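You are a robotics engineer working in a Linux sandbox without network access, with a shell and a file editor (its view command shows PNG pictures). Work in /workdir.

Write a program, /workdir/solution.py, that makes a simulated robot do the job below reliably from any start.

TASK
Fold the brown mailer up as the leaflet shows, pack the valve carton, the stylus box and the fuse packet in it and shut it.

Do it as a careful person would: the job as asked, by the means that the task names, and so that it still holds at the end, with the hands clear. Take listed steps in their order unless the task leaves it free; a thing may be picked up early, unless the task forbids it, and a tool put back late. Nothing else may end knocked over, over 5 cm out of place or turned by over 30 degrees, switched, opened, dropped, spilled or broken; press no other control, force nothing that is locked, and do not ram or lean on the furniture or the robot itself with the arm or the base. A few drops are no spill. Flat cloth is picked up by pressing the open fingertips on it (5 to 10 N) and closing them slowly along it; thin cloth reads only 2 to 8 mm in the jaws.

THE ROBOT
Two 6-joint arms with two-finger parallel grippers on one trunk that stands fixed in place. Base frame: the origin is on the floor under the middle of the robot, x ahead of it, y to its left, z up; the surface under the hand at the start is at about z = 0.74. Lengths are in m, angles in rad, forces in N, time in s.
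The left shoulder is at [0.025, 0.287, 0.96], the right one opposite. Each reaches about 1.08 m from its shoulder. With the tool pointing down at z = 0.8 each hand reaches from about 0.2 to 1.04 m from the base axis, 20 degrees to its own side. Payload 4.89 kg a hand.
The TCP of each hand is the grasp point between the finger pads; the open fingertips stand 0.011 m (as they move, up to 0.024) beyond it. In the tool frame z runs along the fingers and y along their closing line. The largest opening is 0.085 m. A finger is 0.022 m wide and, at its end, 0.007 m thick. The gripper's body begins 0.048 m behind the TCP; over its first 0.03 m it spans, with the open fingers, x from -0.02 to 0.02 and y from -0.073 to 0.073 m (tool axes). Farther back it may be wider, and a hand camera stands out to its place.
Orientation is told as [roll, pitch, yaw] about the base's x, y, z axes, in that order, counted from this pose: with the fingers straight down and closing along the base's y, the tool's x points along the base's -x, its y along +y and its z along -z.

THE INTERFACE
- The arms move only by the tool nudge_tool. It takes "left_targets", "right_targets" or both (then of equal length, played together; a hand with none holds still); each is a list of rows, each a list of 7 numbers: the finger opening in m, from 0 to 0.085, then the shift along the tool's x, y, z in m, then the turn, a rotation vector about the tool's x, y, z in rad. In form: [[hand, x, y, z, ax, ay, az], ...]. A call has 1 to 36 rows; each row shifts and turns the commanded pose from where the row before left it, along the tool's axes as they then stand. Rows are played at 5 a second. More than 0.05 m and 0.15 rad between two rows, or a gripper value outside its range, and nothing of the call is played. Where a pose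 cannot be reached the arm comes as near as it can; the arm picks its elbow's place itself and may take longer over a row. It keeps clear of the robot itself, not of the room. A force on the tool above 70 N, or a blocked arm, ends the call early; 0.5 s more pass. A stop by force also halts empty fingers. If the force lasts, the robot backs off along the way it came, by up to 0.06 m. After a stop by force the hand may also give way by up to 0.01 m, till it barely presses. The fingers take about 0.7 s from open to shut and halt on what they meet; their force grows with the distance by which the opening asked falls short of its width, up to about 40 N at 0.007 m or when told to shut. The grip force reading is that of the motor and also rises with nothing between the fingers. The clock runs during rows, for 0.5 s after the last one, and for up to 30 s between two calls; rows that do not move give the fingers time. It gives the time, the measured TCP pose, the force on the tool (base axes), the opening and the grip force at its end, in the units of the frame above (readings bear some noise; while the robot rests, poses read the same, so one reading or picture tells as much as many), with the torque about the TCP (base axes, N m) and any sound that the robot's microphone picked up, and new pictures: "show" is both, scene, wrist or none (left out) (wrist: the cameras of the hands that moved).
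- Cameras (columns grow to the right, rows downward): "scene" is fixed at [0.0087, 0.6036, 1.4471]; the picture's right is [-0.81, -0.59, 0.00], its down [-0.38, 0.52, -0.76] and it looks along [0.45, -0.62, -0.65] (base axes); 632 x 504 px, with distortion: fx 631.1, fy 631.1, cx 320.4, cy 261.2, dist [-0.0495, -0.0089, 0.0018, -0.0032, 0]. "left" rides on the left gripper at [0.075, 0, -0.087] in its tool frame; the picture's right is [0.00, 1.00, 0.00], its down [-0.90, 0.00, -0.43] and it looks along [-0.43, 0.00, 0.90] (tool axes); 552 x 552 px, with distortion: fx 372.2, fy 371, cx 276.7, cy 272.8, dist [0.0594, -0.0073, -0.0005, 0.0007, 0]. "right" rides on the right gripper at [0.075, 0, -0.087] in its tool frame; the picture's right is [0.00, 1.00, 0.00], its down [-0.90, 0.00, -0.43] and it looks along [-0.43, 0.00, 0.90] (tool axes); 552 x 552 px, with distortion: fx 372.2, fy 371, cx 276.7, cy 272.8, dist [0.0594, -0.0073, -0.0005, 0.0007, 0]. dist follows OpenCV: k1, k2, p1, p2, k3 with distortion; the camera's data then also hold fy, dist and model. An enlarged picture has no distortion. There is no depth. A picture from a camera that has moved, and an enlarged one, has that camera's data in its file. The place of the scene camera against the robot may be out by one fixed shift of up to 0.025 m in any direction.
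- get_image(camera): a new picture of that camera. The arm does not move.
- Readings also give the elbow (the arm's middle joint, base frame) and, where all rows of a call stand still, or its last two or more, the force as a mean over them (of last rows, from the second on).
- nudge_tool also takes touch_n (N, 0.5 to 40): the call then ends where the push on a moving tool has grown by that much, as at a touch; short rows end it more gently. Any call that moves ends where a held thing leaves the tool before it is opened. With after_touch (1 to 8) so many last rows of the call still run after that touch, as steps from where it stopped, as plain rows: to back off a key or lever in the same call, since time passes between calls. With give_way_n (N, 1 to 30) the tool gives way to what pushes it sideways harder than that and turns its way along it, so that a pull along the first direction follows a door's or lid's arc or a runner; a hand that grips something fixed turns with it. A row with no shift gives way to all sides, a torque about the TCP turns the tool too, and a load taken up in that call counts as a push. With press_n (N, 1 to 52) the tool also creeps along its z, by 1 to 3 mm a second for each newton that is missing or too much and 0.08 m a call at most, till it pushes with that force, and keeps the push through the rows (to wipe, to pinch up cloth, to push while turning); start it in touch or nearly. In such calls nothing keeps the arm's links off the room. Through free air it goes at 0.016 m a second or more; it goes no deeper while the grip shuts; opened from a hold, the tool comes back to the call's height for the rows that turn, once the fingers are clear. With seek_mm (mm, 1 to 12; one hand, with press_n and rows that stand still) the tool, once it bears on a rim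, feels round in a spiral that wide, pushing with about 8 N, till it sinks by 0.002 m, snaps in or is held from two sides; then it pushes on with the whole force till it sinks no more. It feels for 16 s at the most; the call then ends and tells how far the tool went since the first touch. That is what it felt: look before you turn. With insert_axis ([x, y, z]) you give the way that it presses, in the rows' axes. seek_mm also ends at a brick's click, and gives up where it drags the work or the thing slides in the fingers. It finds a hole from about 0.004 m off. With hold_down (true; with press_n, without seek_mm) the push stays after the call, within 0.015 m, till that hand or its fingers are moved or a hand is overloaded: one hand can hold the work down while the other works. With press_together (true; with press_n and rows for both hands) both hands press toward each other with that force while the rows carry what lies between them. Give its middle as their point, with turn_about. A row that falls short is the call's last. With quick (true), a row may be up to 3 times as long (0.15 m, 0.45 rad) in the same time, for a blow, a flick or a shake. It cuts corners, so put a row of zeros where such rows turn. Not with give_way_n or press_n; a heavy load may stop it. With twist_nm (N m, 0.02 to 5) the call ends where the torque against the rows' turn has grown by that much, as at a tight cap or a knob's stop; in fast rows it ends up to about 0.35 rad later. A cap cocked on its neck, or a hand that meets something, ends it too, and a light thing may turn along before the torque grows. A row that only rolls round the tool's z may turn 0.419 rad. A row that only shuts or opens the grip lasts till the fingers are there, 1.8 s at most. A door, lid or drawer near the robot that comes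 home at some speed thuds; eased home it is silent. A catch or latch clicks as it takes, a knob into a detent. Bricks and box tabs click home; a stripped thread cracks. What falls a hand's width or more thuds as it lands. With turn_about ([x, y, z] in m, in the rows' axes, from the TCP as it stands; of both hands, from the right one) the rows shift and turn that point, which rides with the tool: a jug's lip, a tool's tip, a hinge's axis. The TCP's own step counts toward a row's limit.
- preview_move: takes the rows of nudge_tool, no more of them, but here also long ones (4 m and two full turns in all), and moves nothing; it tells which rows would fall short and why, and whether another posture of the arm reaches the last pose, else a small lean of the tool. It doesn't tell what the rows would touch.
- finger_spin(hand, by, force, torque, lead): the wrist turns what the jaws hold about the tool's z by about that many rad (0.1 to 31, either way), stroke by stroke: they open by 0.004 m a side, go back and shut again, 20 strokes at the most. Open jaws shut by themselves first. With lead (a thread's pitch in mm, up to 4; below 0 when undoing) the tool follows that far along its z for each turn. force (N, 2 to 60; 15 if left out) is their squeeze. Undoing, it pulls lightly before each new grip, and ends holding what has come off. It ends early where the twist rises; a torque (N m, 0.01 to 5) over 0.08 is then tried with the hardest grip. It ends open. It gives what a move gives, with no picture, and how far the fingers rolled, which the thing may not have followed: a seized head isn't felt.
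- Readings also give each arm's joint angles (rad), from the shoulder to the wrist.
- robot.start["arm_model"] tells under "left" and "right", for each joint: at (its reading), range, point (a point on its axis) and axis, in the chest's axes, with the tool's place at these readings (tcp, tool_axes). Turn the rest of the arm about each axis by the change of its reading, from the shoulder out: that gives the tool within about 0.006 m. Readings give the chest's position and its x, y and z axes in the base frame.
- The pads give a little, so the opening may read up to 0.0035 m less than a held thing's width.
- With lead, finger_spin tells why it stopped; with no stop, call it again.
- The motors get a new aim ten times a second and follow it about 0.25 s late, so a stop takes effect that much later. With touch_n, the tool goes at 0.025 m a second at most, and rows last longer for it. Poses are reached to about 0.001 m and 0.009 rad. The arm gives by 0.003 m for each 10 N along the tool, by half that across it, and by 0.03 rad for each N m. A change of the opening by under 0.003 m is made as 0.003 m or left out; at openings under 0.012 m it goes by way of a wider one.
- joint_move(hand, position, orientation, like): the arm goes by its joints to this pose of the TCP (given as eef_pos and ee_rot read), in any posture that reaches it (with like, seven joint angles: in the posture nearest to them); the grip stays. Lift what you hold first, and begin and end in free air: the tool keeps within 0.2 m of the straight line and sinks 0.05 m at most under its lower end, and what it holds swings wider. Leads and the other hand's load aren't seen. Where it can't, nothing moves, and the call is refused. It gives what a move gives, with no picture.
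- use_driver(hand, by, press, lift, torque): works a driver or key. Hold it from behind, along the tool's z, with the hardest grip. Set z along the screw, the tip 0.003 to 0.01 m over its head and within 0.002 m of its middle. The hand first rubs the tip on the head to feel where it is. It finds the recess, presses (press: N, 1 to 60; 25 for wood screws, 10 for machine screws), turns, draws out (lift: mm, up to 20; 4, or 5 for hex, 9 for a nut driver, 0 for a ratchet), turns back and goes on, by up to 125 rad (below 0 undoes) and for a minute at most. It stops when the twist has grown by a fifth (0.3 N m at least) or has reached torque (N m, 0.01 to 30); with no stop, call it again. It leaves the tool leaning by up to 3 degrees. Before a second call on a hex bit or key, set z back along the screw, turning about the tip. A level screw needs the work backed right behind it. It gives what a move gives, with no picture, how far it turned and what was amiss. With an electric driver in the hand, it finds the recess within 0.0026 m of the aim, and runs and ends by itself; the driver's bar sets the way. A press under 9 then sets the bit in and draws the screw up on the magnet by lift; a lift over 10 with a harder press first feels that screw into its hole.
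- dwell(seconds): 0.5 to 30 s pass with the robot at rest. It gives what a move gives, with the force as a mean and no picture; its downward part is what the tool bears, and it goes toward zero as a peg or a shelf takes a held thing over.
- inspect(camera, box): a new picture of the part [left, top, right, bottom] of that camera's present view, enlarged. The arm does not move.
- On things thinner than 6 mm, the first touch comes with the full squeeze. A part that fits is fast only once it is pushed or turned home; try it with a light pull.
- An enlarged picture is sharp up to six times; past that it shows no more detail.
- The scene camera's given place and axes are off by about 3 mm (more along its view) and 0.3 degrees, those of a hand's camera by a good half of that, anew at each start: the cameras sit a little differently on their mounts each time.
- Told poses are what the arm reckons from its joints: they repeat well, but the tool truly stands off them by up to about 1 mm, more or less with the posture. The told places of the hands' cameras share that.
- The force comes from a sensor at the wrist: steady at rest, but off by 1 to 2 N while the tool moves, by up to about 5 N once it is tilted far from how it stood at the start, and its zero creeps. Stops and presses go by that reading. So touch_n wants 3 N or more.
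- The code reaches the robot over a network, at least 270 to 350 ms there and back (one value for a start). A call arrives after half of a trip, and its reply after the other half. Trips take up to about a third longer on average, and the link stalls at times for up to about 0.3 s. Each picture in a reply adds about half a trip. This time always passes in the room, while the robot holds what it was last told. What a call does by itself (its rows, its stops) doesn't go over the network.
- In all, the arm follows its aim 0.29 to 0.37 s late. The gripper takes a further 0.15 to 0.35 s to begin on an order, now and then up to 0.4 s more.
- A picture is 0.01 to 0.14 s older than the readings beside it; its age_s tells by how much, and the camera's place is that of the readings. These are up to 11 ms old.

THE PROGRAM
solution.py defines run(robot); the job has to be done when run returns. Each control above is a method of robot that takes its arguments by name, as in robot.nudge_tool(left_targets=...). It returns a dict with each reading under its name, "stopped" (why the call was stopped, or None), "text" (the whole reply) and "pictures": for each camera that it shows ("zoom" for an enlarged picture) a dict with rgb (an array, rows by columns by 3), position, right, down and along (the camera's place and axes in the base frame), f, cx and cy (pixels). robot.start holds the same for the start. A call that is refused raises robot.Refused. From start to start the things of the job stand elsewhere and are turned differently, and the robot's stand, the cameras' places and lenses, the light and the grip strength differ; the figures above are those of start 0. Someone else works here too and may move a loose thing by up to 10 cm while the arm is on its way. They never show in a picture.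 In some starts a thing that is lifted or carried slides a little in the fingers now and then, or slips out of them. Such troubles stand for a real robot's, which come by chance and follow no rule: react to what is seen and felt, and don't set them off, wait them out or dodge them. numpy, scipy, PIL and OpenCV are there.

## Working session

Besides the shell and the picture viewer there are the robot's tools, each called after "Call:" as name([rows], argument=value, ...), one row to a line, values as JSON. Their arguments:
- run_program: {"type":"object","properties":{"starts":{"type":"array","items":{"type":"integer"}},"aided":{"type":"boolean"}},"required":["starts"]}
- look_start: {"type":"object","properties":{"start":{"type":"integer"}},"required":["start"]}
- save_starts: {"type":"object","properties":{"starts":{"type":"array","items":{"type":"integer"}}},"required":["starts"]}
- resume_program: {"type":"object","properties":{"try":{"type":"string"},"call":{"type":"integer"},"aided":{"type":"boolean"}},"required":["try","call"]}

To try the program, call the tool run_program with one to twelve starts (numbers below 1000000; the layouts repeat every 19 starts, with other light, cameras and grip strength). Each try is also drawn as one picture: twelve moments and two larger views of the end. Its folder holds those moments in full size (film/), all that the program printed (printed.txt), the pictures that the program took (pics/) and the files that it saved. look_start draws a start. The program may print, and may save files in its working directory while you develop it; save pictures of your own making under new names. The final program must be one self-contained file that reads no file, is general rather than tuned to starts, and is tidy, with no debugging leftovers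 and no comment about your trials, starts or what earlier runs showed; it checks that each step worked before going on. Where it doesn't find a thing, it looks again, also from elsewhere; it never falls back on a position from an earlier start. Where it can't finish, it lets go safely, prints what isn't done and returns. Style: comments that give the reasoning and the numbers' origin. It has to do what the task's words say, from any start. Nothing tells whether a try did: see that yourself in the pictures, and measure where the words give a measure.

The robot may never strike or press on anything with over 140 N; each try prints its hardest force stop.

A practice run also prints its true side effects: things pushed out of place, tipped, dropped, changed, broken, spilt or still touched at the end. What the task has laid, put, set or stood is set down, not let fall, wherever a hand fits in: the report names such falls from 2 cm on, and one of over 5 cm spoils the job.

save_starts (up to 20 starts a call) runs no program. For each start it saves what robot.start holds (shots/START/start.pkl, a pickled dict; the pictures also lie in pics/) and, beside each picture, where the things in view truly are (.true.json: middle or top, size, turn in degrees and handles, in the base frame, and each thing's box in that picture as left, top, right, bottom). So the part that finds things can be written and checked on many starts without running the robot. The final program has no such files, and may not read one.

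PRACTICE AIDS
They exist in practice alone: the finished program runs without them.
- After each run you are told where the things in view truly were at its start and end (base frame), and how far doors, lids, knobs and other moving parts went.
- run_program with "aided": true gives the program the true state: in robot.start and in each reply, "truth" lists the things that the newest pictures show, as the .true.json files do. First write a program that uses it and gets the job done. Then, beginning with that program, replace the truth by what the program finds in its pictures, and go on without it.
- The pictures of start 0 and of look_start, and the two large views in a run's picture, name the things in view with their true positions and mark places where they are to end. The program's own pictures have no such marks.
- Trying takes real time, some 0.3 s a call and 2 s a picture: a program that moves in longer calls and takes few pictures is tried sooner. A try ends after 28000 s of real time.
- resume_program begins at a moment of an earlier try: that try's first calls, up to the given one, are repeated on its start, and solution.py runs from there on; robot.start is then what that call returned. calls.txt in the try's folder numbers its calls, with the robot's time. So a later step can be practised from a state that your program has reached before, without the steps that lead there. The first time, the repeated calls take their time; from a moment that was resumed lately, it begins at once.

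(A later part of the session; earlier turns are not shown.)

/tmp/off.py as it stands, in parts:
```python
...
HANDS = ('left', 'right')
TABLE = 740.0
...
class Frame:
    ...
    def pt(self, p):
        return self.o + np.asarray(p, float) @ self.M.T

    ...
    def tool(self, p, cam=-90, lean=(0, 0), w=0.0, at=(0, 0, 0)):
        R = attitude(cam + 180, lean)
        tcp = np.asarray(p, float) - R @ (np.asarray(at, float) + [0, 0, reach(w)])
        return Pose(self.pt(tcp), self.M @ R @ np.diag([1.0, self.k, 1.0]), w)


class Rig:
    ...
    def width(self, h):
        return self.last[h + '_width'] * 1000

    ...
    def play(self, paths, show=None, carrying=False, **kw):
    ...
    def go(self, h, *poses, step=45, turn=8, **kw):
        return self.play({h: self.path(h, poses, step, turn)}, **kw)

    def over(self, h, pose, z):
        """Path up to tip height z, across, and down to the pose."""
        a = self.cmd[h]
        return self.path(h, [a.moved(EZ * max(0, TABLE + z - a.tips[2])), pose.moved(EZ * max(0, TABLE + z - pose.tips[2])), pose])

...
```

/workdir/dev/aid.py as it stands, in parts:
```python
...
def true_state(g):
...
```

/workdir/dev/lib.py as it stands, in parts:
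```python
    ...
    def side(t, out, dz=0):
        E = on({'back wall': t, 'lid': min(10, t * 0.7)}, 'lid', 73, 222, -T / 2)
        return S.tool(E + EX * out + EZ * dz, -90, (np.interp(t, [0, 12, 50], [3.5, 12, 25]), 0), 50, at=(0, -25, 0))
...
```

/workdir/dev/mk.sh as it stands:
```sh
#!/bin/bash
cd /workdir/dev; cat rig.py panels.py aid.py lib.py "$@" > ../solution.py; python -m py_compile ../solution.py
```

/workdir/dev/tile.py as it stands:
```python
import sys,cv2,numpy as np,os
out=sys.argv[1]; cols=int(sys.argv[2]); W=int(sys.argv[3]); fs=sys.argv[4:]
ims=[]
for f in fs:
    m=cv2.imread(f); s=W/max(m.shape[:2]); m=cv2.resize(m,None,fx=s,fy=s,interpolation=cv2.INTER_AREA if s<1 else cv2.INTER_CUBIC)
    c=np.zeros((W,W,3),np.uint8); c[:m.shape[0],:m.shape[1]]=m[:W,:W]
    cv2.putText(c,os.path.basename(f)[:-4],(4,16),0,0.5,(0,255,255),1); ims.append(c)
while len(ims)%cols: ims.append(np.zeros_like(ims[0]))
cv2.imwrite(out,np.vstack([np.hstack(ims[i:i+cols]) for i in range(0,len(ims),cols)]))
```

View /workdir/pics/leaf.png

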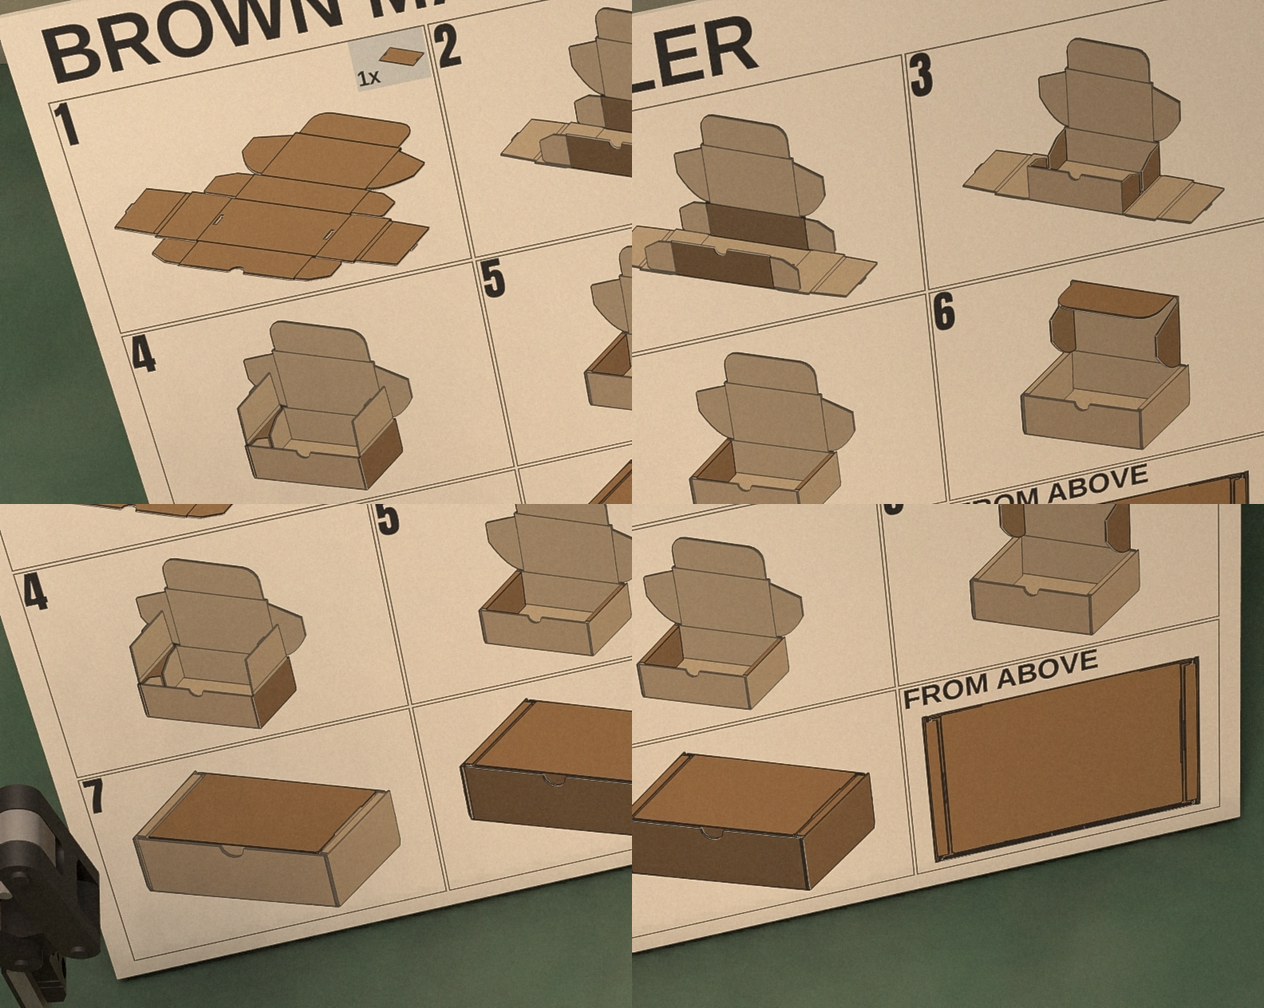

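View /workdir/pics/all_scene.png

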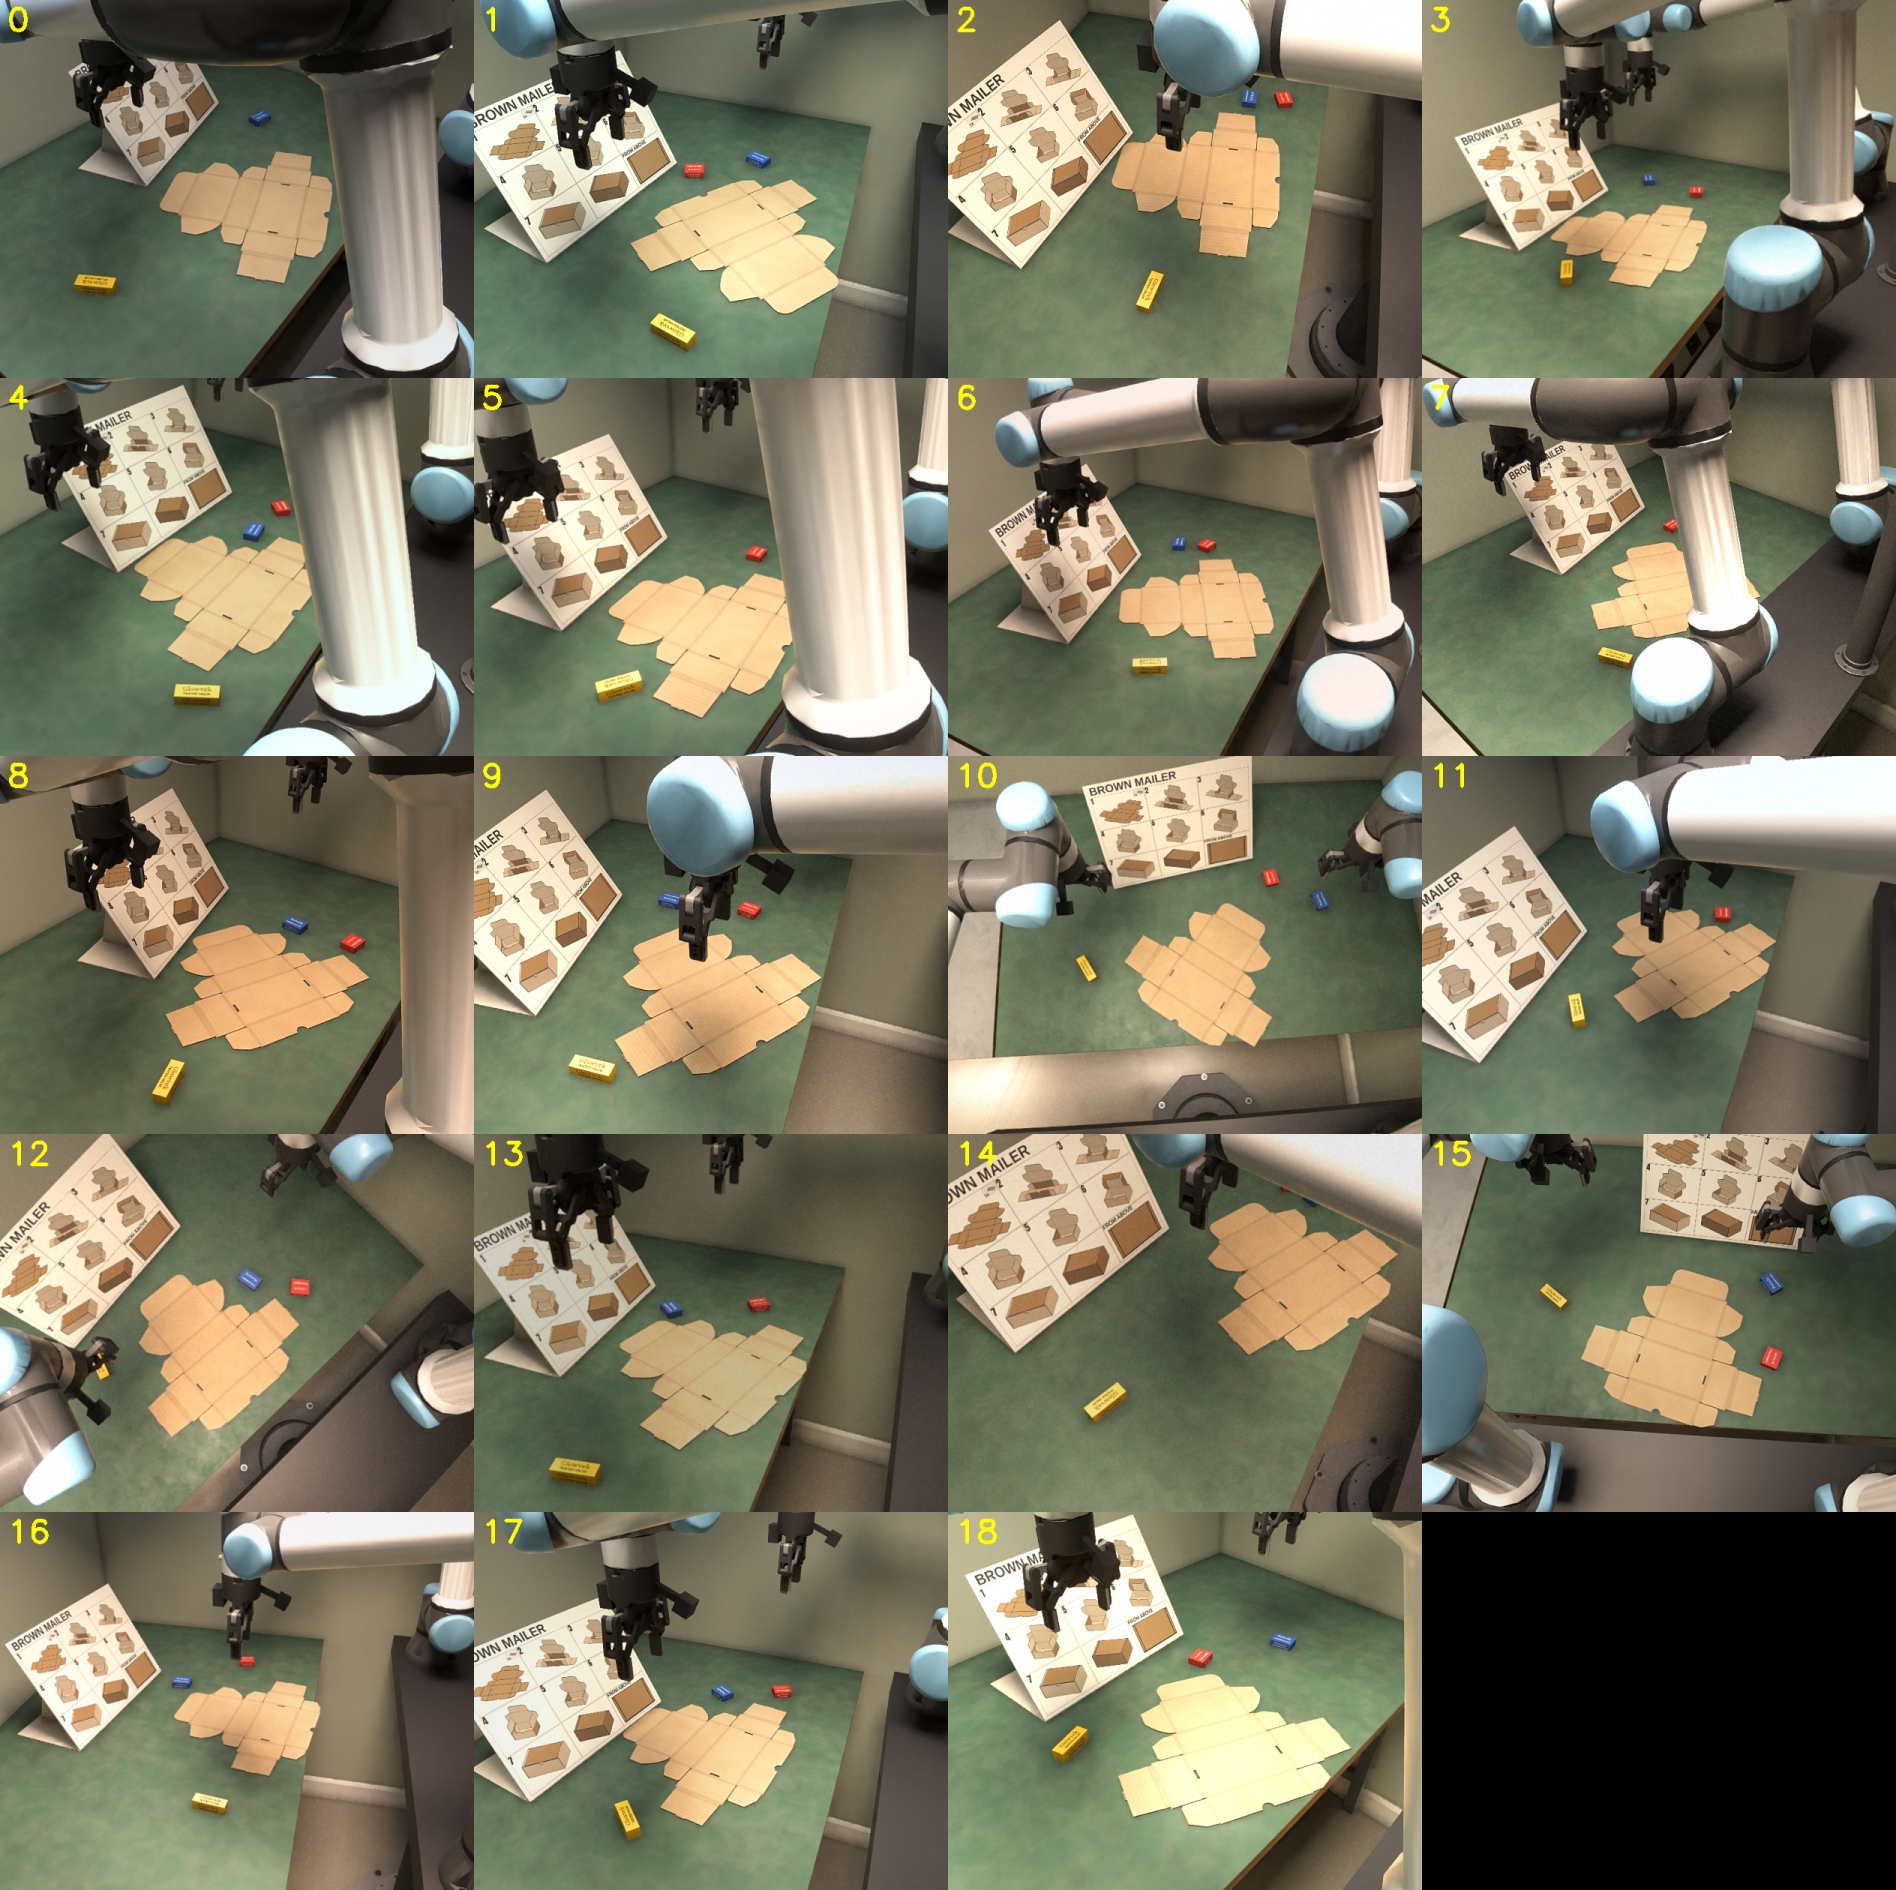

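```bash
cd /workdir; ls runs/037_start2/pics runs/039_start2/pics runs/041_start2/pics | grep -E "(left|right).png|:" | tr '\n' ' '; cat runs/041_start2/calls.txt | head -5
```

```text
runs/037_start2/pics: 021_right.png 022_right.png 023_right.png 042_right.png 061_right.png 068_right.png 076_right.png runs/039_start2/pics: 080_right.png 081_right.png 083_left.png 083_right.png 090_left.png 095_left.png 101_left.png 106_left.png 109_left.png 110_left.png 124_left.png runs/041_start2/pics: 127_left.png 128_left.png 130_left.png 130_right.png 137_right.png 140_right.png 141_right.png 155_right.png 168_right.png 173_right.png 178_right.png 187_left.png 195_left.png 202_left.png 1 2.0 s nudge_tool
2 7.3 s nudge_tool
3 10.1 s nudge_tool
4 13.7 s nudge_tool
5 15.9 s nudge_tool
```

```bash
cd /workdir; python dev/tile.py pics/t.png 3 552 runs/039_start2/pics/083_left.png runs/039_start2/pics/083_right.png runs/039_start2/pics/101_left.png runs/041_start2/pics/130_left.png runs/041_start2/pics/130_right.png runs/037_start2/pics/021_right.png
```

```text
(no output)
```

View /workdir/pics/t.png

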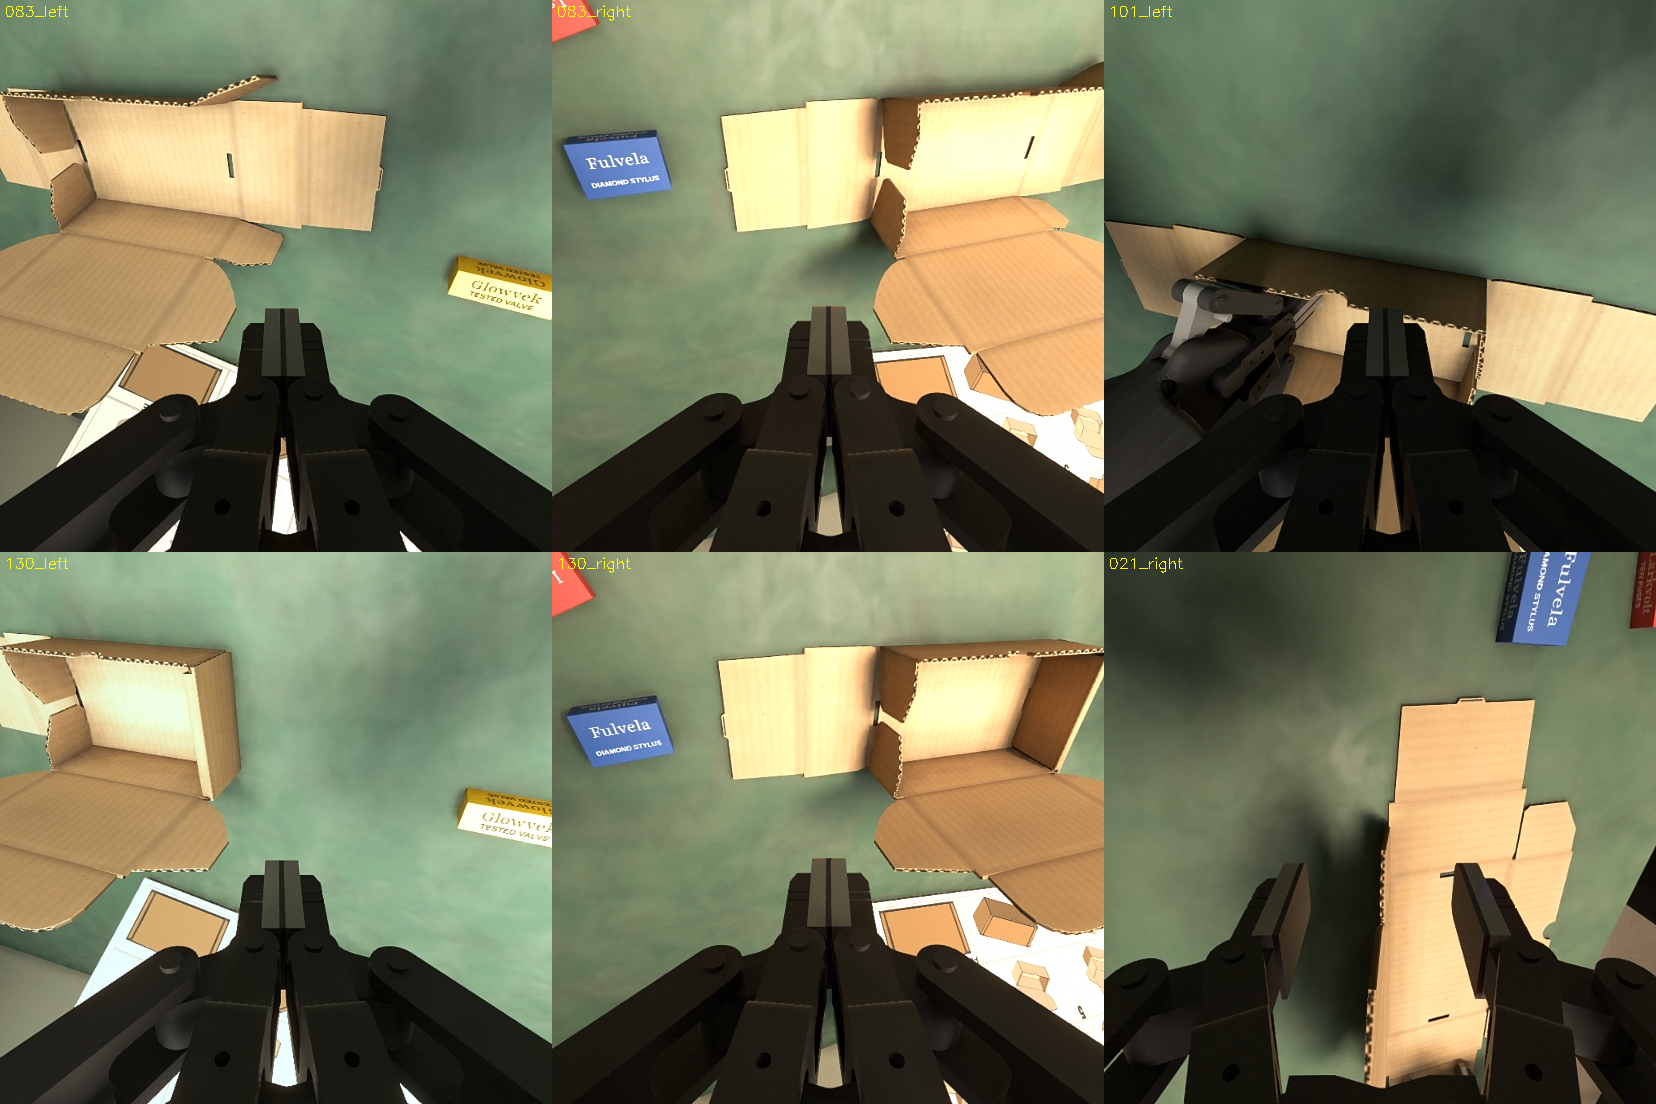

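```bash
cd /workdir; cat > dev/m1.py <<'E'

import pickle
def run(robot):
    g = Rig(robot)
    log = []
    def snap(tag, hands):
        for h in hands:
            log.append(dict(tag=tag, hand=h, pic=g.last['pictures'][h], truth=dict(g.truth), seen=dict(g.seen), w=g.width(h)))
    B = Frame(0, 0, -90)
    gaze = lambda S, p, cam, lean, d: S.tool(p, cam, lean, 85, at=(-23, 0, d))
    for i, (X, Y) in enumerate(((200, 700), (230, 400))):
        P = {B.side(k).near: gaze(B.side(k), [X, Y, 0], -90, (0, 0), 380) for k in (1, -1)}
        g.play({h: g.over(h, p, 380) + [p] * 2 for h, p in P.items()}, show='wrist'); snap(f'survey{i}', HANDS)
    F, _ = true_state(g)
    c = F.pt([0, 40, 0])
    for k in (1, -1):
        S = Frame(c[0], c[1], -90, TABLE, k); h = S.near
        home = gaze(B.side(k), [330, 420, 0], -90, (0, 0), 330)
        g.go(S.far, gaze(B.side(-k), [330, 420, 0], -90, (0, 0), 330))
        for j, (p, cam, lean, d) in enumerate((([30, -30, 50], -90, (22, -8), 320), ([0, 0, 0], 0, (10, 0), 330), ([0, 0, 0], 180, (0, 0), 330), ([0, -30, 0], -90, (0, 0), 260))):
            q = gaze(S, p, cam, lean, d)
            g.go(h, q, q, q, show='wrist'); snap(f'cal{j}', [h])
        g.go(h, home)
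    pickle.dump(log, open('log.pkl', 'wb'))
E
dev/mk.sh m1.py
```

```text
(no output)
```

Call:
run_program(starts=[1,4,9,15,18,7], aided=true)

```text
start 1: the program ran to its end; ended at 47 s after 14 calls; force stops 0; side effects: none; picture: runs/042_start1/film.png
truly, at the start (base frame, m): brown mailer middle [0.532, -0.033, 0.741], turned 54.0 degrees; valve carton middle [0.517, 0.278, 0.752], turned -11.0 degrees; brown mailer inside top [0.528, -0.03, 0.743], turned 54.0 degrees; stylus box middle [0.543, -0.277, 0.749], turned -18.0 degrees; fuse packet middle [0.673, -0.17, 0.748], turned 22.0 degrees; brown mailer right inner wall middle [0.638, 0.114, 0.741], turned to -0.0 degrees (shut 90.0, open 0.0); brown mailer right wall top middle [0.619, 0.089, 0.741], turned to -0.0 degrees (shut 90.0, open 0.0); brown mailer left front ear middle [0.533, -0.166, 0.741], turned to -0.0 degrees (shut 90.0, open 0.0); brown mailer right outer wall middle [0.601, 0.062, 0.741], turned to -0.0 degrees (shut 90.0, open 0.0); brown mailer right back ear middle [0.531, 0.101, 0.741], turned to 0.0 degrees (shut 90.0, open 0.0); brown mailer left inner wall middle [0.425, -0.18, 0.741], turned to -0.0 degrees (shut 90.0, open 0.0); brown mailer left wall top middle [0.444, -0.154, 0.741], turned to -0.0 degrees (shut 90.0, open 0.0); brown mailer right front ear middle [0.659, 0.008, 0.741], turned to -0.0 degrees (shut 90.0, open 0.0); brown mailer left outer wall middle [0.463, -0.128, 0.741], turned to -0.0 degrees (shut 90.0, open 0.0); mailer leaflet middle [0.865, -0.006, 0.873], turned -101.0 degrees; brown mailer right lid wing middle [0.46, 0.14, 0.741], turned to 0.0 degrees (shut 90.0, open 0.0)
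truly, at the end (base frame, m): brown mailer middle [0.532, -0.033, 0.741], turned 54.0 degrees; valve carton middle [0.517, 0.278, 0.752], turned -11.0 degrees; brown mailer inside top [0.528, -0.03, 0.743], turned 54.0 degrees; stylus box middle [0.543, -0.277, 0.749], turned -18.0 degrees; fuse packet middle [0.673, -0.17, 0.748], turned 22.0 degrees; brown mailer left inner wall middle [0.425, -0.18, 0.741], turned to -0.0 degrees (shut 90.0, open 0.0); brown mailer left wall top middle [0.444, -0.154, 0.741], turned to -0.0 degrees (shut 90.0, open 0.0); brown mailer right lid wing middle [0.46, 0.14, 0.741], turned to 0.0 degrees (shut 90.0, open 0.0); brown mailer left outer wall middle [0.463, -0.128, 0.741], turned to -0.0 degrees (shut 90.0, open 0.0); brown mailer left front ear middle [0.533, -0.166, 0.741], turned to -0.0 degrees (shut 90.0, open 0.0); brown mailer tuck flap middle [0.342, 0.105, 0.741], turned to -0.0 degrees (shut 90.0, open 0.0); brown mailer left back ear middle [0.405, -0.073, 0.741], turned to 0.0 degrees (shut 90.0, open 0.0); brown mailer right back ear middle [0.531, 0.101, 0.741], turned to 0.0 degrees (shut 90.0, open 0.0); brown mailer lid middle [0.402, 0.061, 0.741], turned to -0.0 degrees (shut 90.0, open 0.0)
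truly, parts that move: brown mailer right inner wall turns from 90 (shut) to 0 (open) degrees: -0 at the start, -0 to -0 on the way, -0 at the end; brown mailer right wall top turns from 90 (shut) to 0 (open) degrees: -0 at the start, -0 to -0 on the way, -0 at the end; brown mailer left front ear turns from 90 (shut) to 0 (open) degrees: -0 at the start, -0 to -0 on the way, -0 at the end; brown mailer right outer wall turns from 90 (shut) to 0 (open) degrees: -0 at the start, -0 to -0 on the way, -0 at the end; brown mailer right back ear turns from 90 (shut) to 0 (open) degrees: 0 at the start, 0 to 0 on the way, 0 at the end; brown mailer left inner wall turns from 90 (shut) to 0 (open) degrees: -0 at the start, -0 to -0 on the way, -0 at the end; brown mailer left wall top turns from 90 (shut) to 0 (open) degrees: -0 at the start, -0 to -0 on the way, -0 at the end; brown mailer right front ear turns from 90 (shut) to 0 (open) degrees: -0 at the start, -0 to -0 on the way, -0 at the end

start 4: the program ran to its end; ended at 47 s after 14 calls; force stops 0; side effects: none; picture: runs/042_start4/film.png
truly, at the start (base frame, m): brown mailer middle [0.371, -0.028, 0.741], turned -90.0 degrees; valve carton middle [0.309, 0.237, 0.752], turned -150.0 degrees; brown mailer inside top [0.375, -0.028, 0.743], turned -90.0 degrees; stylus box middle [0.472, -0.216, 0.749], turned -80.0 degrees; fuse packet middle [0.468, -0.345, 0.748], turned -43.0 degrees; brown mailer left lid wing middle [0.531, 0.069, 0.741], turned to 0.0 degrees (shut 90.0, open 0.0); brown mailer tuck flap middle [0.605, -0.03, 0.741], turned to -0.0 degrees (shut 90.0, open 0.0); mailer leaflet middle [0.73, -0.148, 0.873], turned -93.0 degrees; brown mailer left back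 ear middle [0.451, 0.079, 0.741], turned to 0.0 degrees (shut 90.0, open 0.0); brown mailer lid middle [0.53, -0.029, 0.741], turned to -0.0 degrees (shut 90.0, open 0.0); brown mailer back wall middle [0.451, -0.029, 0.741], turned to -0.0 degrees (shut 90.0, open 0.0); brown mailer left inner wall middle [0.372, 0.153, 0.741], turned to -0.0 degrees (shut 90.0, open 0.0); brown mailer left wall top middle [0.372, 0.122, 0.741], turned to -0.0 degrees (shut 90.0, open 0.0); brown mailer left outer wall middle [0.372, 0.09, 0.741], turned to -0.0 degrees (shut 90.0, open 0.0); brown mailer right lid wing middle [0.529, -0.127, 0.741], turned to 0.0 degrees (shut 90.0, open 0.0); brown mailer right back ear middle [0.449, -0.136, 0.741], turned to 0.0 degrees (shut 90.0, open 0.0)
truly, at the end (base frame, m): brown mailer middle [0.371, -0.028, 0.741], turned -90.0 degrees; valve carton middle [0.309, 0.237, 0.752], turned -150.0 degrees; brown mailer inside top [0.375, -0.028, 0.743], turned -90.0 degrees; stylus box middle [0.472, -0.216, 0.749], turned -80.0 degrees; fuse packet middle [0.468, -0.345, 0.748], turned -43.0 degrees; brown mailer right inner wall middle [0.369, -0.209, 0.741], turned to -0.0 degrees (shut 90.0, open 0.0); brown mailer right wall top middle [0.369, -0.178, 0.741], turned to -0.0 degrees (shut 90.0, open 0.0); brown mailer left inner wall middle [0.372, 0.153, 0.741], turned to -0.0 degrees (shut 90.0, open 0.0); brown mailer right outer wall middle [0.37, -0.145, 0.741], turned to -0.0 degrees (shut 90.0, open 0.0); brown mailer right back ear middle [0.449, -0.136, 0.741], turned to 0.0 degrees (shut 90.0, open 0.0); brown mailer left wall top middle [0.372, 0.122, 0.741], turned to -0.0 degrees (shut 90.0, open 0.0); brown mailer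 right front ear middle [0.291, -0.135, 0.741], turned to -0.0 degrees (shut 90.0, open 0.0); brown mailer right lid wing middle [0.529, -0.127, 0.741], turned to 0.0 degrees (shut 90.0, open 0.0); brown mailer left outer wall middle [0.372, 0.09, 0.741], turned to -0.0 degrees (shut 90.0, open 0.0); brown mailer left back ear middle [0.451, 0.079, 0.741], turned to 0.0 degrees (shut 90.0, open 0.0); brown mailer left front ear middle [0.292, 0.08, 0.741], turned to -0.0 degrees (shut 90.0, open 0.0)
truly, parts that move: brown mailer left lid wing turns from 90 (shut) to 0 (open) degrees: 0 at the start, 0 to 0 on the way, 0 at the end; brown mailer tuck flap turns from 90 (shut) to 0 (open) degrees: -0 at the start, -0 to -0 on the way, -0 at the end; brown mailer left back ear turns from 90 (shut) to 0 (open) degrees: 0 at the start, 0 to 0 on the way, 0 at the end; brown mailer lid turns from 90 (shut) to 0 (open) degrees: -0 at the start, -0 to -0 on the way, -0 at the end; brown mailer back wall turns from 90 (shut) to 0 (open) degrees: -0 at the start, -0 to -0 on the way, -0 at the end; brown mailer left inner wall turns from 90 (shut) to 0 (open) degrees: -0 at the start, -0 to -0 on the way, -0 at the end; brown mailer left wall top turns from 90 (shut) to 0 (open) degrees: -0 at the start, -0 to -0 on the way, -0 at the end; brown mailer left outer wall turns from 90 (shut) to 0 (open) degrees: -0 at the start, -0 to -0 on the way, -0 at the end

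start 9: the program ran to its end; ended at 49 s after 14 calls; force stops 0; side effects: none; picture: runs/042_start9/film.png
truly, at the start (base frame, m): brown mailer middle [0.605, 0.038, 0.741], turned -126.0 degrees; valve carton middle [0.763, 0.253, 0.752], turned -176.0 degrees; brown mailer inside top [0.608, 0.036, 0.743], turned -126.0 degrees; stylus box middle [0.845, -0.245, 0.749], turned -2.0 degrees; fuse packet middle [0.65, -0.273, 0.748], turned -12.0 degrees; brown mailer left front ear middle [0.603, 0.172, 0.741], turned to -0.0 degrees (shut 90.0, open 0.0); brown mailer left outer wall middle [0.673, 0.134, 0.741], turned to -0.0 degrees (shut 90.0, open 0.0); brown mailer front wall middle [0.539, 0.085, 0.741], turned to 0.0 degrees (shut 90.0, open 0.0); brown mailer left wall top middle [0.692, 0.16, 0.741], turned to -0.0 degrees (shut 90.0, open 0.0); brown mailer left inner wall middle [0.71, 0.186, 0.741], turned to -0.0 degrees (shut 90.0, open 0.0); brown mailer left back ear middle [0.731, 0.079, 0.741], turned to 0.0 degrees (shut 90.0, open 0.0); brown mailer back wall middle [0.67, -0.009, 0.741], turned to -0.0 degrees (shut 90.0, open 0.0); brown mailer right inner wall middle [0.499, -0.109, 0.741], turned to -0.0 degrees (shut 90.0, open 0.0); brown mailer right front ear middle [0.478, -0.003, 0.741], turned to -0.0 degrees (shut 90.0, open 0.0); brown mailer right wall top middle [0.517, -0.084, 0.741], turned to -0.0 degrees (shut 90.0, open 0.0); brown mailer right back ear middle [0.606, -0.095, 0.741], turned to 0.0 degrees (shut 90.0, open 0.0)
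truly, at the end (base frame, m): brown mailer middle [0.605, 0.038, 0.741], turned -126.0 degrees; valve carton middle [0.763, 0.253, 0.752], turned -176.0 degrees; brown mailer inside top [0.608, 0.036, 0.743], turned -126.0 degrees; stylus box middle [0.845, -0.245, 0.749], turned -2.0 degrees; fuse packet middle [0.65, -0.273, 0.748], turned -12.0 degrees; brown mailer right inner wall middle [0.499, -0.109, 0.741], turned to -0.0 degrees (shut 90.0, open 0.0); brown mailer left front ear middle [0.603, 0.172, 0.741], turned to -0.0 degrees (shut 90.0, open 0.0); brown mailer right wall top middle [0.517, -0.084, 0.741], turned to -0.0 degrees (shut 90.0, open 0.0); brown mailer front wall middle [0.539, 0.085, 0.741], turned to 0.0 degrees (shut 90.0, open 0.0)
truly, parts that move: brown mailer left front ear turns from 90 (shut) to 0 (open) degrees: -0 at the start, -0 to -0 on the way, -0 at the end; brown mailer left outer wall turns from 90 (shut) to 0 (open) degrees: -0 at the start, -0 to -0 on the way, -0 at the end; brown mailer front wall turns from 90 (shut) to 0 (open) degrees: 0 at the start, 0 to 0 on the way, 0 at the end; brown mailer left wall top turns from 90 (shut) to 0 (open) degrees: -0 at the start, -0 to -0 on the way, -0 at the end; brown mailer left inner wall turns from 90 (shut) to 0 (open) degrees: -0 at the start, -0 to -0 on the way, -0 at the end; brown mailer left back ear turns from 90 (shut) to 0 (open) degrees: 0 at the start, 0 to 0 on the way, 0 at the end; brown mailer back wall turns from 90 (shut) to 0 (open) degrees: -0 at the start, -0 to -0 on the way, -0 at the end; brown mailer right inner wall turns from 90 (shut) to 0 (open) degrees: -0 at the start, -0 to -0 on the way, -0 at the end

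start 15: the program ran to its end; ended at 47 s after 14 calls; force stops 0; side effects: none; picture: runs/042_start15/film.png
truly, at the start (base frame, m): brown mailer middle [0.319, 0.042, 0.741], turned -105.0 degrees; valve carton middle [0.48, 0.341, 0.752], turned -127.0 degrees; brown mailer inside top [0.323, 0.041, 0.743], turned -105.0 degrees; stylus box middle [0.558, -0.199, 0.749], turned 36.0 degrees; fuse packet middle [0.359, -0.194, 0.748], turned 159.0 degrees; brown mailer right lid wing middle [0.448, -0.094, 0.741], turned to 0.0 degrees (shut 90.0, open 0.0); brown mailer tuck flap middle [0.546, -0.019, 0.741], turned to -0.0 degrees (shut 90.0, open 0.0); mailer leaflet middle [0.774, -0.069, 0.873], turned -93.0 degrees; brown mailer lid middle [0.473, 0.001, 0.741], turned to -0.0 degrees (shut 90.0, open 0.0); brown mailer right back ear middle [0.368, -0.082, 0.741], turned to 0.0 degrees (shut 90.0, open 0.0); brown mailer back wall middle [0.397, 0.021, 0.741], turned to -0.0 degrees (shut 90.0, open 0.0); brown mailer right wall top middle [0.28, -0.103, 0.741], turned to -0.0 degrees (shut 90.0, open 0.0); brown mailer right inner wall middle [0.272, -0.133, 0.741], turned to -0.0 degrees (shut 90.0, open 0.0); brown mailer right outer wall middle [0.289, -0.072, 0.741], turned to -0.0 degrees (shut 90.0, open 0.0); brown mailer left lid wing middle [0.499, 0.095, 0.741], turned to 0.0 degrees (shut 90.0, open 0.0); brown mailer left back ear middle [0.423, 0.125, 0.741], turned to 0.0 degrees (shut 90.0, open 0.0)
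truly, at the end (base frame, m): brown mailer middle [0.319, 0.042, 0.741], turned -105.0 degrees; valve carton middle [0.48, 0.341, 0.752], turned -127.0 degrees; brown mailer inside top [0.323, 0.041, 0.743], turned -105.0 degrees; stylus box middle [0.558, -0.199, 0.749], turned 36.0 degrees; fuse packet middle [0.359, -0.194, 0.748], turned 159.0 degrees; brown mailer left inner wall middle [0.366, 0.217, 0.741], turned to -0.0 degrees (shut 90.0, open 0.0); brown mailer left wall top middle [0.358, 0.187, 0.741], turned to -0.0 degrees (shut 90.0, open 0.0); brown mailer left outer wall middle [0.35, 0.155, 0.741], turned to -0.0 degrees (shut 90.0, open 0.0); brown mailer left front ear middle [0.271, 0.166, 0.741], turned to -0.0 degrees (shut 90.0, open 0.0); brown mailer left back ear middle [0.423, 0.125, 0.741], turned to 0.0 degrees (shut 90.0, open 0.0); brown mailer right inner wall middle [0.272, -0.133, 0.741], turned to -0.0 degrees (shut 90.0, open 0.0); brown mailer right lid wing middle [0.448, -0.094, 0.741], turned to 0.0 degrees (shut 90.0, open 0.0); brown mailer right back ear middle [0.368, -0.082, 0.741], turned to 0.0 degrees (shut 90.0, open 0.0); brown mailer right wall top middle [0.28, -0.103, 0.741], turned to -0.0 degrees (shut 90.0, open 0.0); brown mailer left lid wing middle [0.499, 0.095, 0.741], turned to 0.0 degrees (shut 90.0, open 0.0); brown mailer right outer wall middle [0.289, -0.072, 0.741], turned to -0.0 degrees (shut 90.0, open 0.0)
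truly, parts that move: brown mailer right lid wing turns from 90 (shut) to 0 (open) degrees: 0 at the start, 0 to 0 on the way, 0 at the end; brown mailer tuck flap turns from 90 (shut) to 0 (open) degrees: -0 at the start, -0 to -0 on the way, -0 at the end; brown mailer lid turns from 90 (shut) to 0 (open) degrees: -0 at the start, -0 to -0 on the way, -0 at the end; brown mailer right back ear turns from 90 (shut) to 0 (open) degrees: 0 at the start, 0 to 0 on the way, 0 at the end; brown mailer back wall turns from 90 (shut) to 0 (open) degrees: -0 at the start, -0 to -0 on the way, -0 at the end; brown mailer right wall top turns from 90 (shut) to 0 (open) degrees: -0 at the start, -0 to -0 on the way, -0 at the end; brown mailer right inner wall turns from 90 (shut) to 0 (open) degrees: -0 at the start, -0 to -0 on the way, -0 at the end; brown mailer right outer wall turns from 90 (shut) to 0 (open) degrees: -0 at the start, -0 to -0 on the way, -0 at the end

start 18: the program ran to its end; ended at 48 s after 14 calls; force stops 0; side effects: none; picture: runs/042_start18/film.png
truly, at the start (base frame, m): brown mailer middle [0.431, 0.066, 0.741], turned -114.0 degrees; valve carton middle [0.673, 0.254, 0.752], turned -73.0 degrees; brown mailer inside top [0.435, 0.065, 0.743], turned -114.0 degrees; stylus box middle [0.602, -0.309, 0.749], turned -167.0 degrees; fuse packet middle [0.697, -0.118, 0.748], turned -77.0 degrees; brown mailer left lid wing middle [0.617, 0.09, 0.741], turned to 0.0 degrees (shut 90.0, open 0.0); brown mailer left back ear middle [0.547, 0.132, 0.741], turned to 0.0 degrees (shut 90.0, open 0.0); brown mailer left inner wall middle [0.506, 0.232, 0.741], turned to -0.0 degrees (shut 90.0, open 0.0); brown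 mailer left wall top middle [0.493, 0.203, 0.741], turned to -0.0 degrees (shut 90.0, open 0.0); brown mailer right lid wing middle [0.537, -0.089, 0.741], turned to 0.0 degrees (shut 90.0, open 0.0); brown mailer left outer wall middle [0.48, 0.173, 0.741], turned to -0.0 degrees (shut 90.0, open 0.0); mailer leaflet middle [0.881, 0.048, 0.873], turned -85.0 degrees; brown mailer tuck flap middle [0.645, -0.03, 0.741], turned to -0.0 degrees (shut 90.0, open 0.0); brown mailer lid middle [0.577, 0.001, 0.741], turned to -0.0 degrees (shut 90.0, open 0.0); brown mailer back wall middle [0.505, 0.033, 0.741], turned to -0.0 degrees (shut 90.0, open 0.0); brown mailer right back ear middle [0.459, -0.064, 0.741], turned to 0.0 degrees (shut 90.0, open 0.0)
truly, at the end (base frame, m): brown mailer middle [0.431, 0.066, 0.741], turned -114.0 degrees; valve carton middle [0.673, 0.254, 0.752], turned -73.0 degrees; brown mailer inside top [0.435, 0.065, 0.743], turned -114.0 degrees; stylus box middle [0.602, -0.309, 0.749], turned -167.0 degrees; fuse packet middle [0.697, -0.118, 0.748], turned -77.0 degrees; brown mailer left front ear middle [0.403, 0.197, 0.741], turned to -0.0 degrees (shut 90.0, open 0.0); brown mailer left inner wall middle [0.506, 0.232, 0.741], turned to -0.0 degrees (shut 90.0, open 0.0); brown mailer left wall top middle [0.493, 0.203, 0.741], turned to -0.0 degrees (shut 90.0, open 0.0); brown mailer left outer wall middle [0.48, 0.173, 0.741], turned to -0.0 degrees (shut 90.0, open 0.0); brown mailer front wall middle [0.358, 0.099, 0.741], turned to 0.0 degrees (shut 90.0, open 0.0); brown mailer right inner wall middle [0.357, -0.099, 0.741], turned to -0.0 degrees (shut 90.0, open 0.0); brown mailer left back ear middle [0.547, 0.132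, 0.741], turned to 0.0 degrees (shut 90.0, open 0.0); brown mailer right wall top middle [0.37, -0.07, 0.741], turned to -0.0 degrees (shut 90.0, open 0.0); brown mailer right back ear middle [0.459, -0.064, 0.741], turned to 0.0 degrees (shut 90.0, open 0.0); brown mailer right lid wing middle [0.537, -0.089, 0.741], turned to 0.0 degrees (shut 90.0, open 0.0); brown mailer right outer wall middle [0.383, -0.041, 0.741], turned to -0.0 degrees (shut 90.0, open 0.0)
truly, parts that move: brown mailer left lid wing turns from 90 (shut) to 0 (open) degrees: 0 at the start, 0 to 0 on the way, 0 at the end; brown mailer left back ear turns from 90 (shut) to 0 (open) degrees: 0 at the start, 0 to 0 on the way, 0 at the end; brown mailer left inner wall turns from 90 (shut) to 0 (open) degrees: -0 at the start, -0 to -0 on the way, -0 at the end; brown mailer left wall top turns from 90 (shut) to 0 (open) degrees: -0 at the start, -0 to -0 on the way, -0 at the end; brown mailer right lid wing turns from 90 (shut) to 0 (open) degrees: 0 at the start, 0 to 0 on the way, 0 at the end; brown mailer left outer wall turns from 90 (shut) to 0 (open) degrees: -0 at the start, -0 to -0 on the way, -0 at the end; brown mailer tuck flap turns from 90 (shut) to 0 (open) degrees: -0 at the start, -0 to -0 on the way, -0 at the end; brown mailer lid turns from 90 (shut) to 0 (open) degrees: -0 at the start, -0 to -0 on the way, -0 at the end

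start 7: the program ran to its end; ended at 47 s after 14 calls; force stops 0; side effects: none; picture: runs/042_start7/film.png
truly, at the start (base frame, m): brown mailer middle [0.356, 0.047, 0.741], turned -122.0 degrees; valve carton middle [0.324, 0.292, 0.752], turned -158.0 degrees; brown mailer inside top [0.359, 0.045, 0.743], turned -122.0 degrees; stylus box middle [0.499, -0.29, 0.749], turned 136.0 degrees; fuse packet middle [0.588, -0.209, 0.748], turned 90.0 degrees; mailer leaflet middle [0.79, -0.019, 0.873], turned -79.0 degrees; brown mailer left inner wall middle [0.452, 0.201, 0.741], turned to -0.0 degrees (shut 90.0, open 0.0); brown mailer left lid wing middle [0.543, 0.046, 0.741], turned to 0.0 degrees (shut 90.0, open 0.0); brown mailer left back ear middle [0.48, 0.097, 0.741], turned to 0.0 degrees (shut 90.0, open 0.0); brown mailer left wall top middle [0.435, 0.175, 0.741], turned to -0.0 degrees (shut 90.0, open 0.0); brown mailer left outer wall middle [0.418, 0.147, 0.741], turned to -0.0 degrees (shut 90.0, open 0.0); brown mailer tuck flap middle [0.555, -0.077, 0.741], turned to -0.0 degrees (shut 90.0, open 0.0); brown mailer left front ear middle [0.346, 0.18, 0.741], turned to -0.0 degrees (shut 90.0, open 0.0); brown mailer lid middle [0.491, -0.037, 0.741], turned to -0.0 degrees (shut 90.0, open 0.0)
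truly, at the end (base frame, m): brown mailer middle [0.356, 0.047, 0.741], turned -122.0 degrees; valve carton middle [0.324, 0.292, 0.752], turned -158.0 degrees; brown mailer inside top [0.359, 0.045, 0.743], turned -122.0 degrees; stylus box middle [0.499, -0.29, 0.749], turned 136.0 degrees; fuse packet middle [0.588, -0.209, 0.748], turned 90.0 degrees; brown mailer left inner wall middle [0.452, 0.201, 0.741], turned to -0.0 degrees (shut 90.0, open 0.0); brown mailer left front ear middle [0.346, 0.18, 0.741], turned to -0.0 degrees (shut 90.0, open 0.0); brown mailer left wall top middle [0.435, 0.175, 0.741], turned to -0.0 degrees (shut 90.0, open 0.0); brown mailer left outer wall middle [0.418, 0.147, 0.741], turned to -0.0 degrees (shut 90.0, open 0.0); brown mailer right lid wing middle [0.44, -0.12, 0.741], turned to 0.0 degrees (shut 90.0, open 0.0); brown mailer left back ear middle [0.48, 0.097, 0.741], turned to 0.0 degrees (shut 90.0, open 0.0); brown mailer right back ear middle [0.366, -0.086, 0.741], turned to 0.0 degrees (shut 90.0, open 0.0); brown mailer right inner wall middle [0.26, -0.106, 0.741], turned to -0.0 degrees (shut 90.0, open 0.0); brown mailer front wall middle [0.288, 0.09, 0.741], turned to 0.0 degrees (shut 90.0, open 0.0); brown mailer right wall top middle [0.277, -0.08, 0.741], turned to -0.0 degrees (shut 90.0, open 0.0)
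truly, parts that move: brown mailer left inner wall turns from 90 (shut) to 0 (open) degrees: -0 at the start, -0 to -0 on the way, -0 at the end; brown mailer left lid wing turns from 90 (shut) to 0 (open) degrees: 0 at the start, 0 to 0 on the way, 0 at the end; brown mailer left back ear turns from 90 (shut) to 0 (open) degrees: 0 at the start, 0 to 0 on the way, 0 at the end; brown mailer left wall top turns from 90 (shut) to 0 (open) degrees: -0 at the start, -0 to -0 on the way, -0 at the end; brown mailer left outer wall turns from 90 (shut) to 0 (open) degrees: -0 at the start, -0 to -0 on the way, -0 at the end; brown mailer tuck flap turns from 90 (shut) to 0 (open) degrees: -0 at the start, -0 to -0 on the way, -0 at the end; brown mailer left front ear turns from 90 (shut) to 0 (open) degrees: -0 at the start, -0 to -0 on the way, -0 at the end; brown mailer lid turns from 90 (shut) to 0 (open) degrees: -0 at the start, -0 to -0 on the way, -0 at the end
```

```bash
cd /workdir; ls runs/042_start4/pics/*.png | tr '\n' ' '; python dev/tile.py pics/t.png 4 400 $(ls runs/042_start4/pics/*.png | grep -v 000_ | head -8) $(ls runs/042_start18/pics/*.png | grep -v 000_ | head -4)
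```

```text
runs/042_start4/pics/000_left.png runs/042_start4/pics/000_right.png runs/042_start4/pics/000_scene.png runs/042_start4/pics/001_left.png runs/042_start4/pics/001_right.png runs/042_start4/pics/002_left.png runs/042_start4/pics/002_right.png runs/042_start4/pics/005_right.png runs/042_start4/pics/006_right.png runs/042_start4/pics/008_right.png runs/042_start4/pics/010_right.png runs/042_start4/pics/014_left.png runs/042_start4/pics/015_left.png runs/042_start4/pics/017_left.png runs/042_start4/pics/019_left.png 
```

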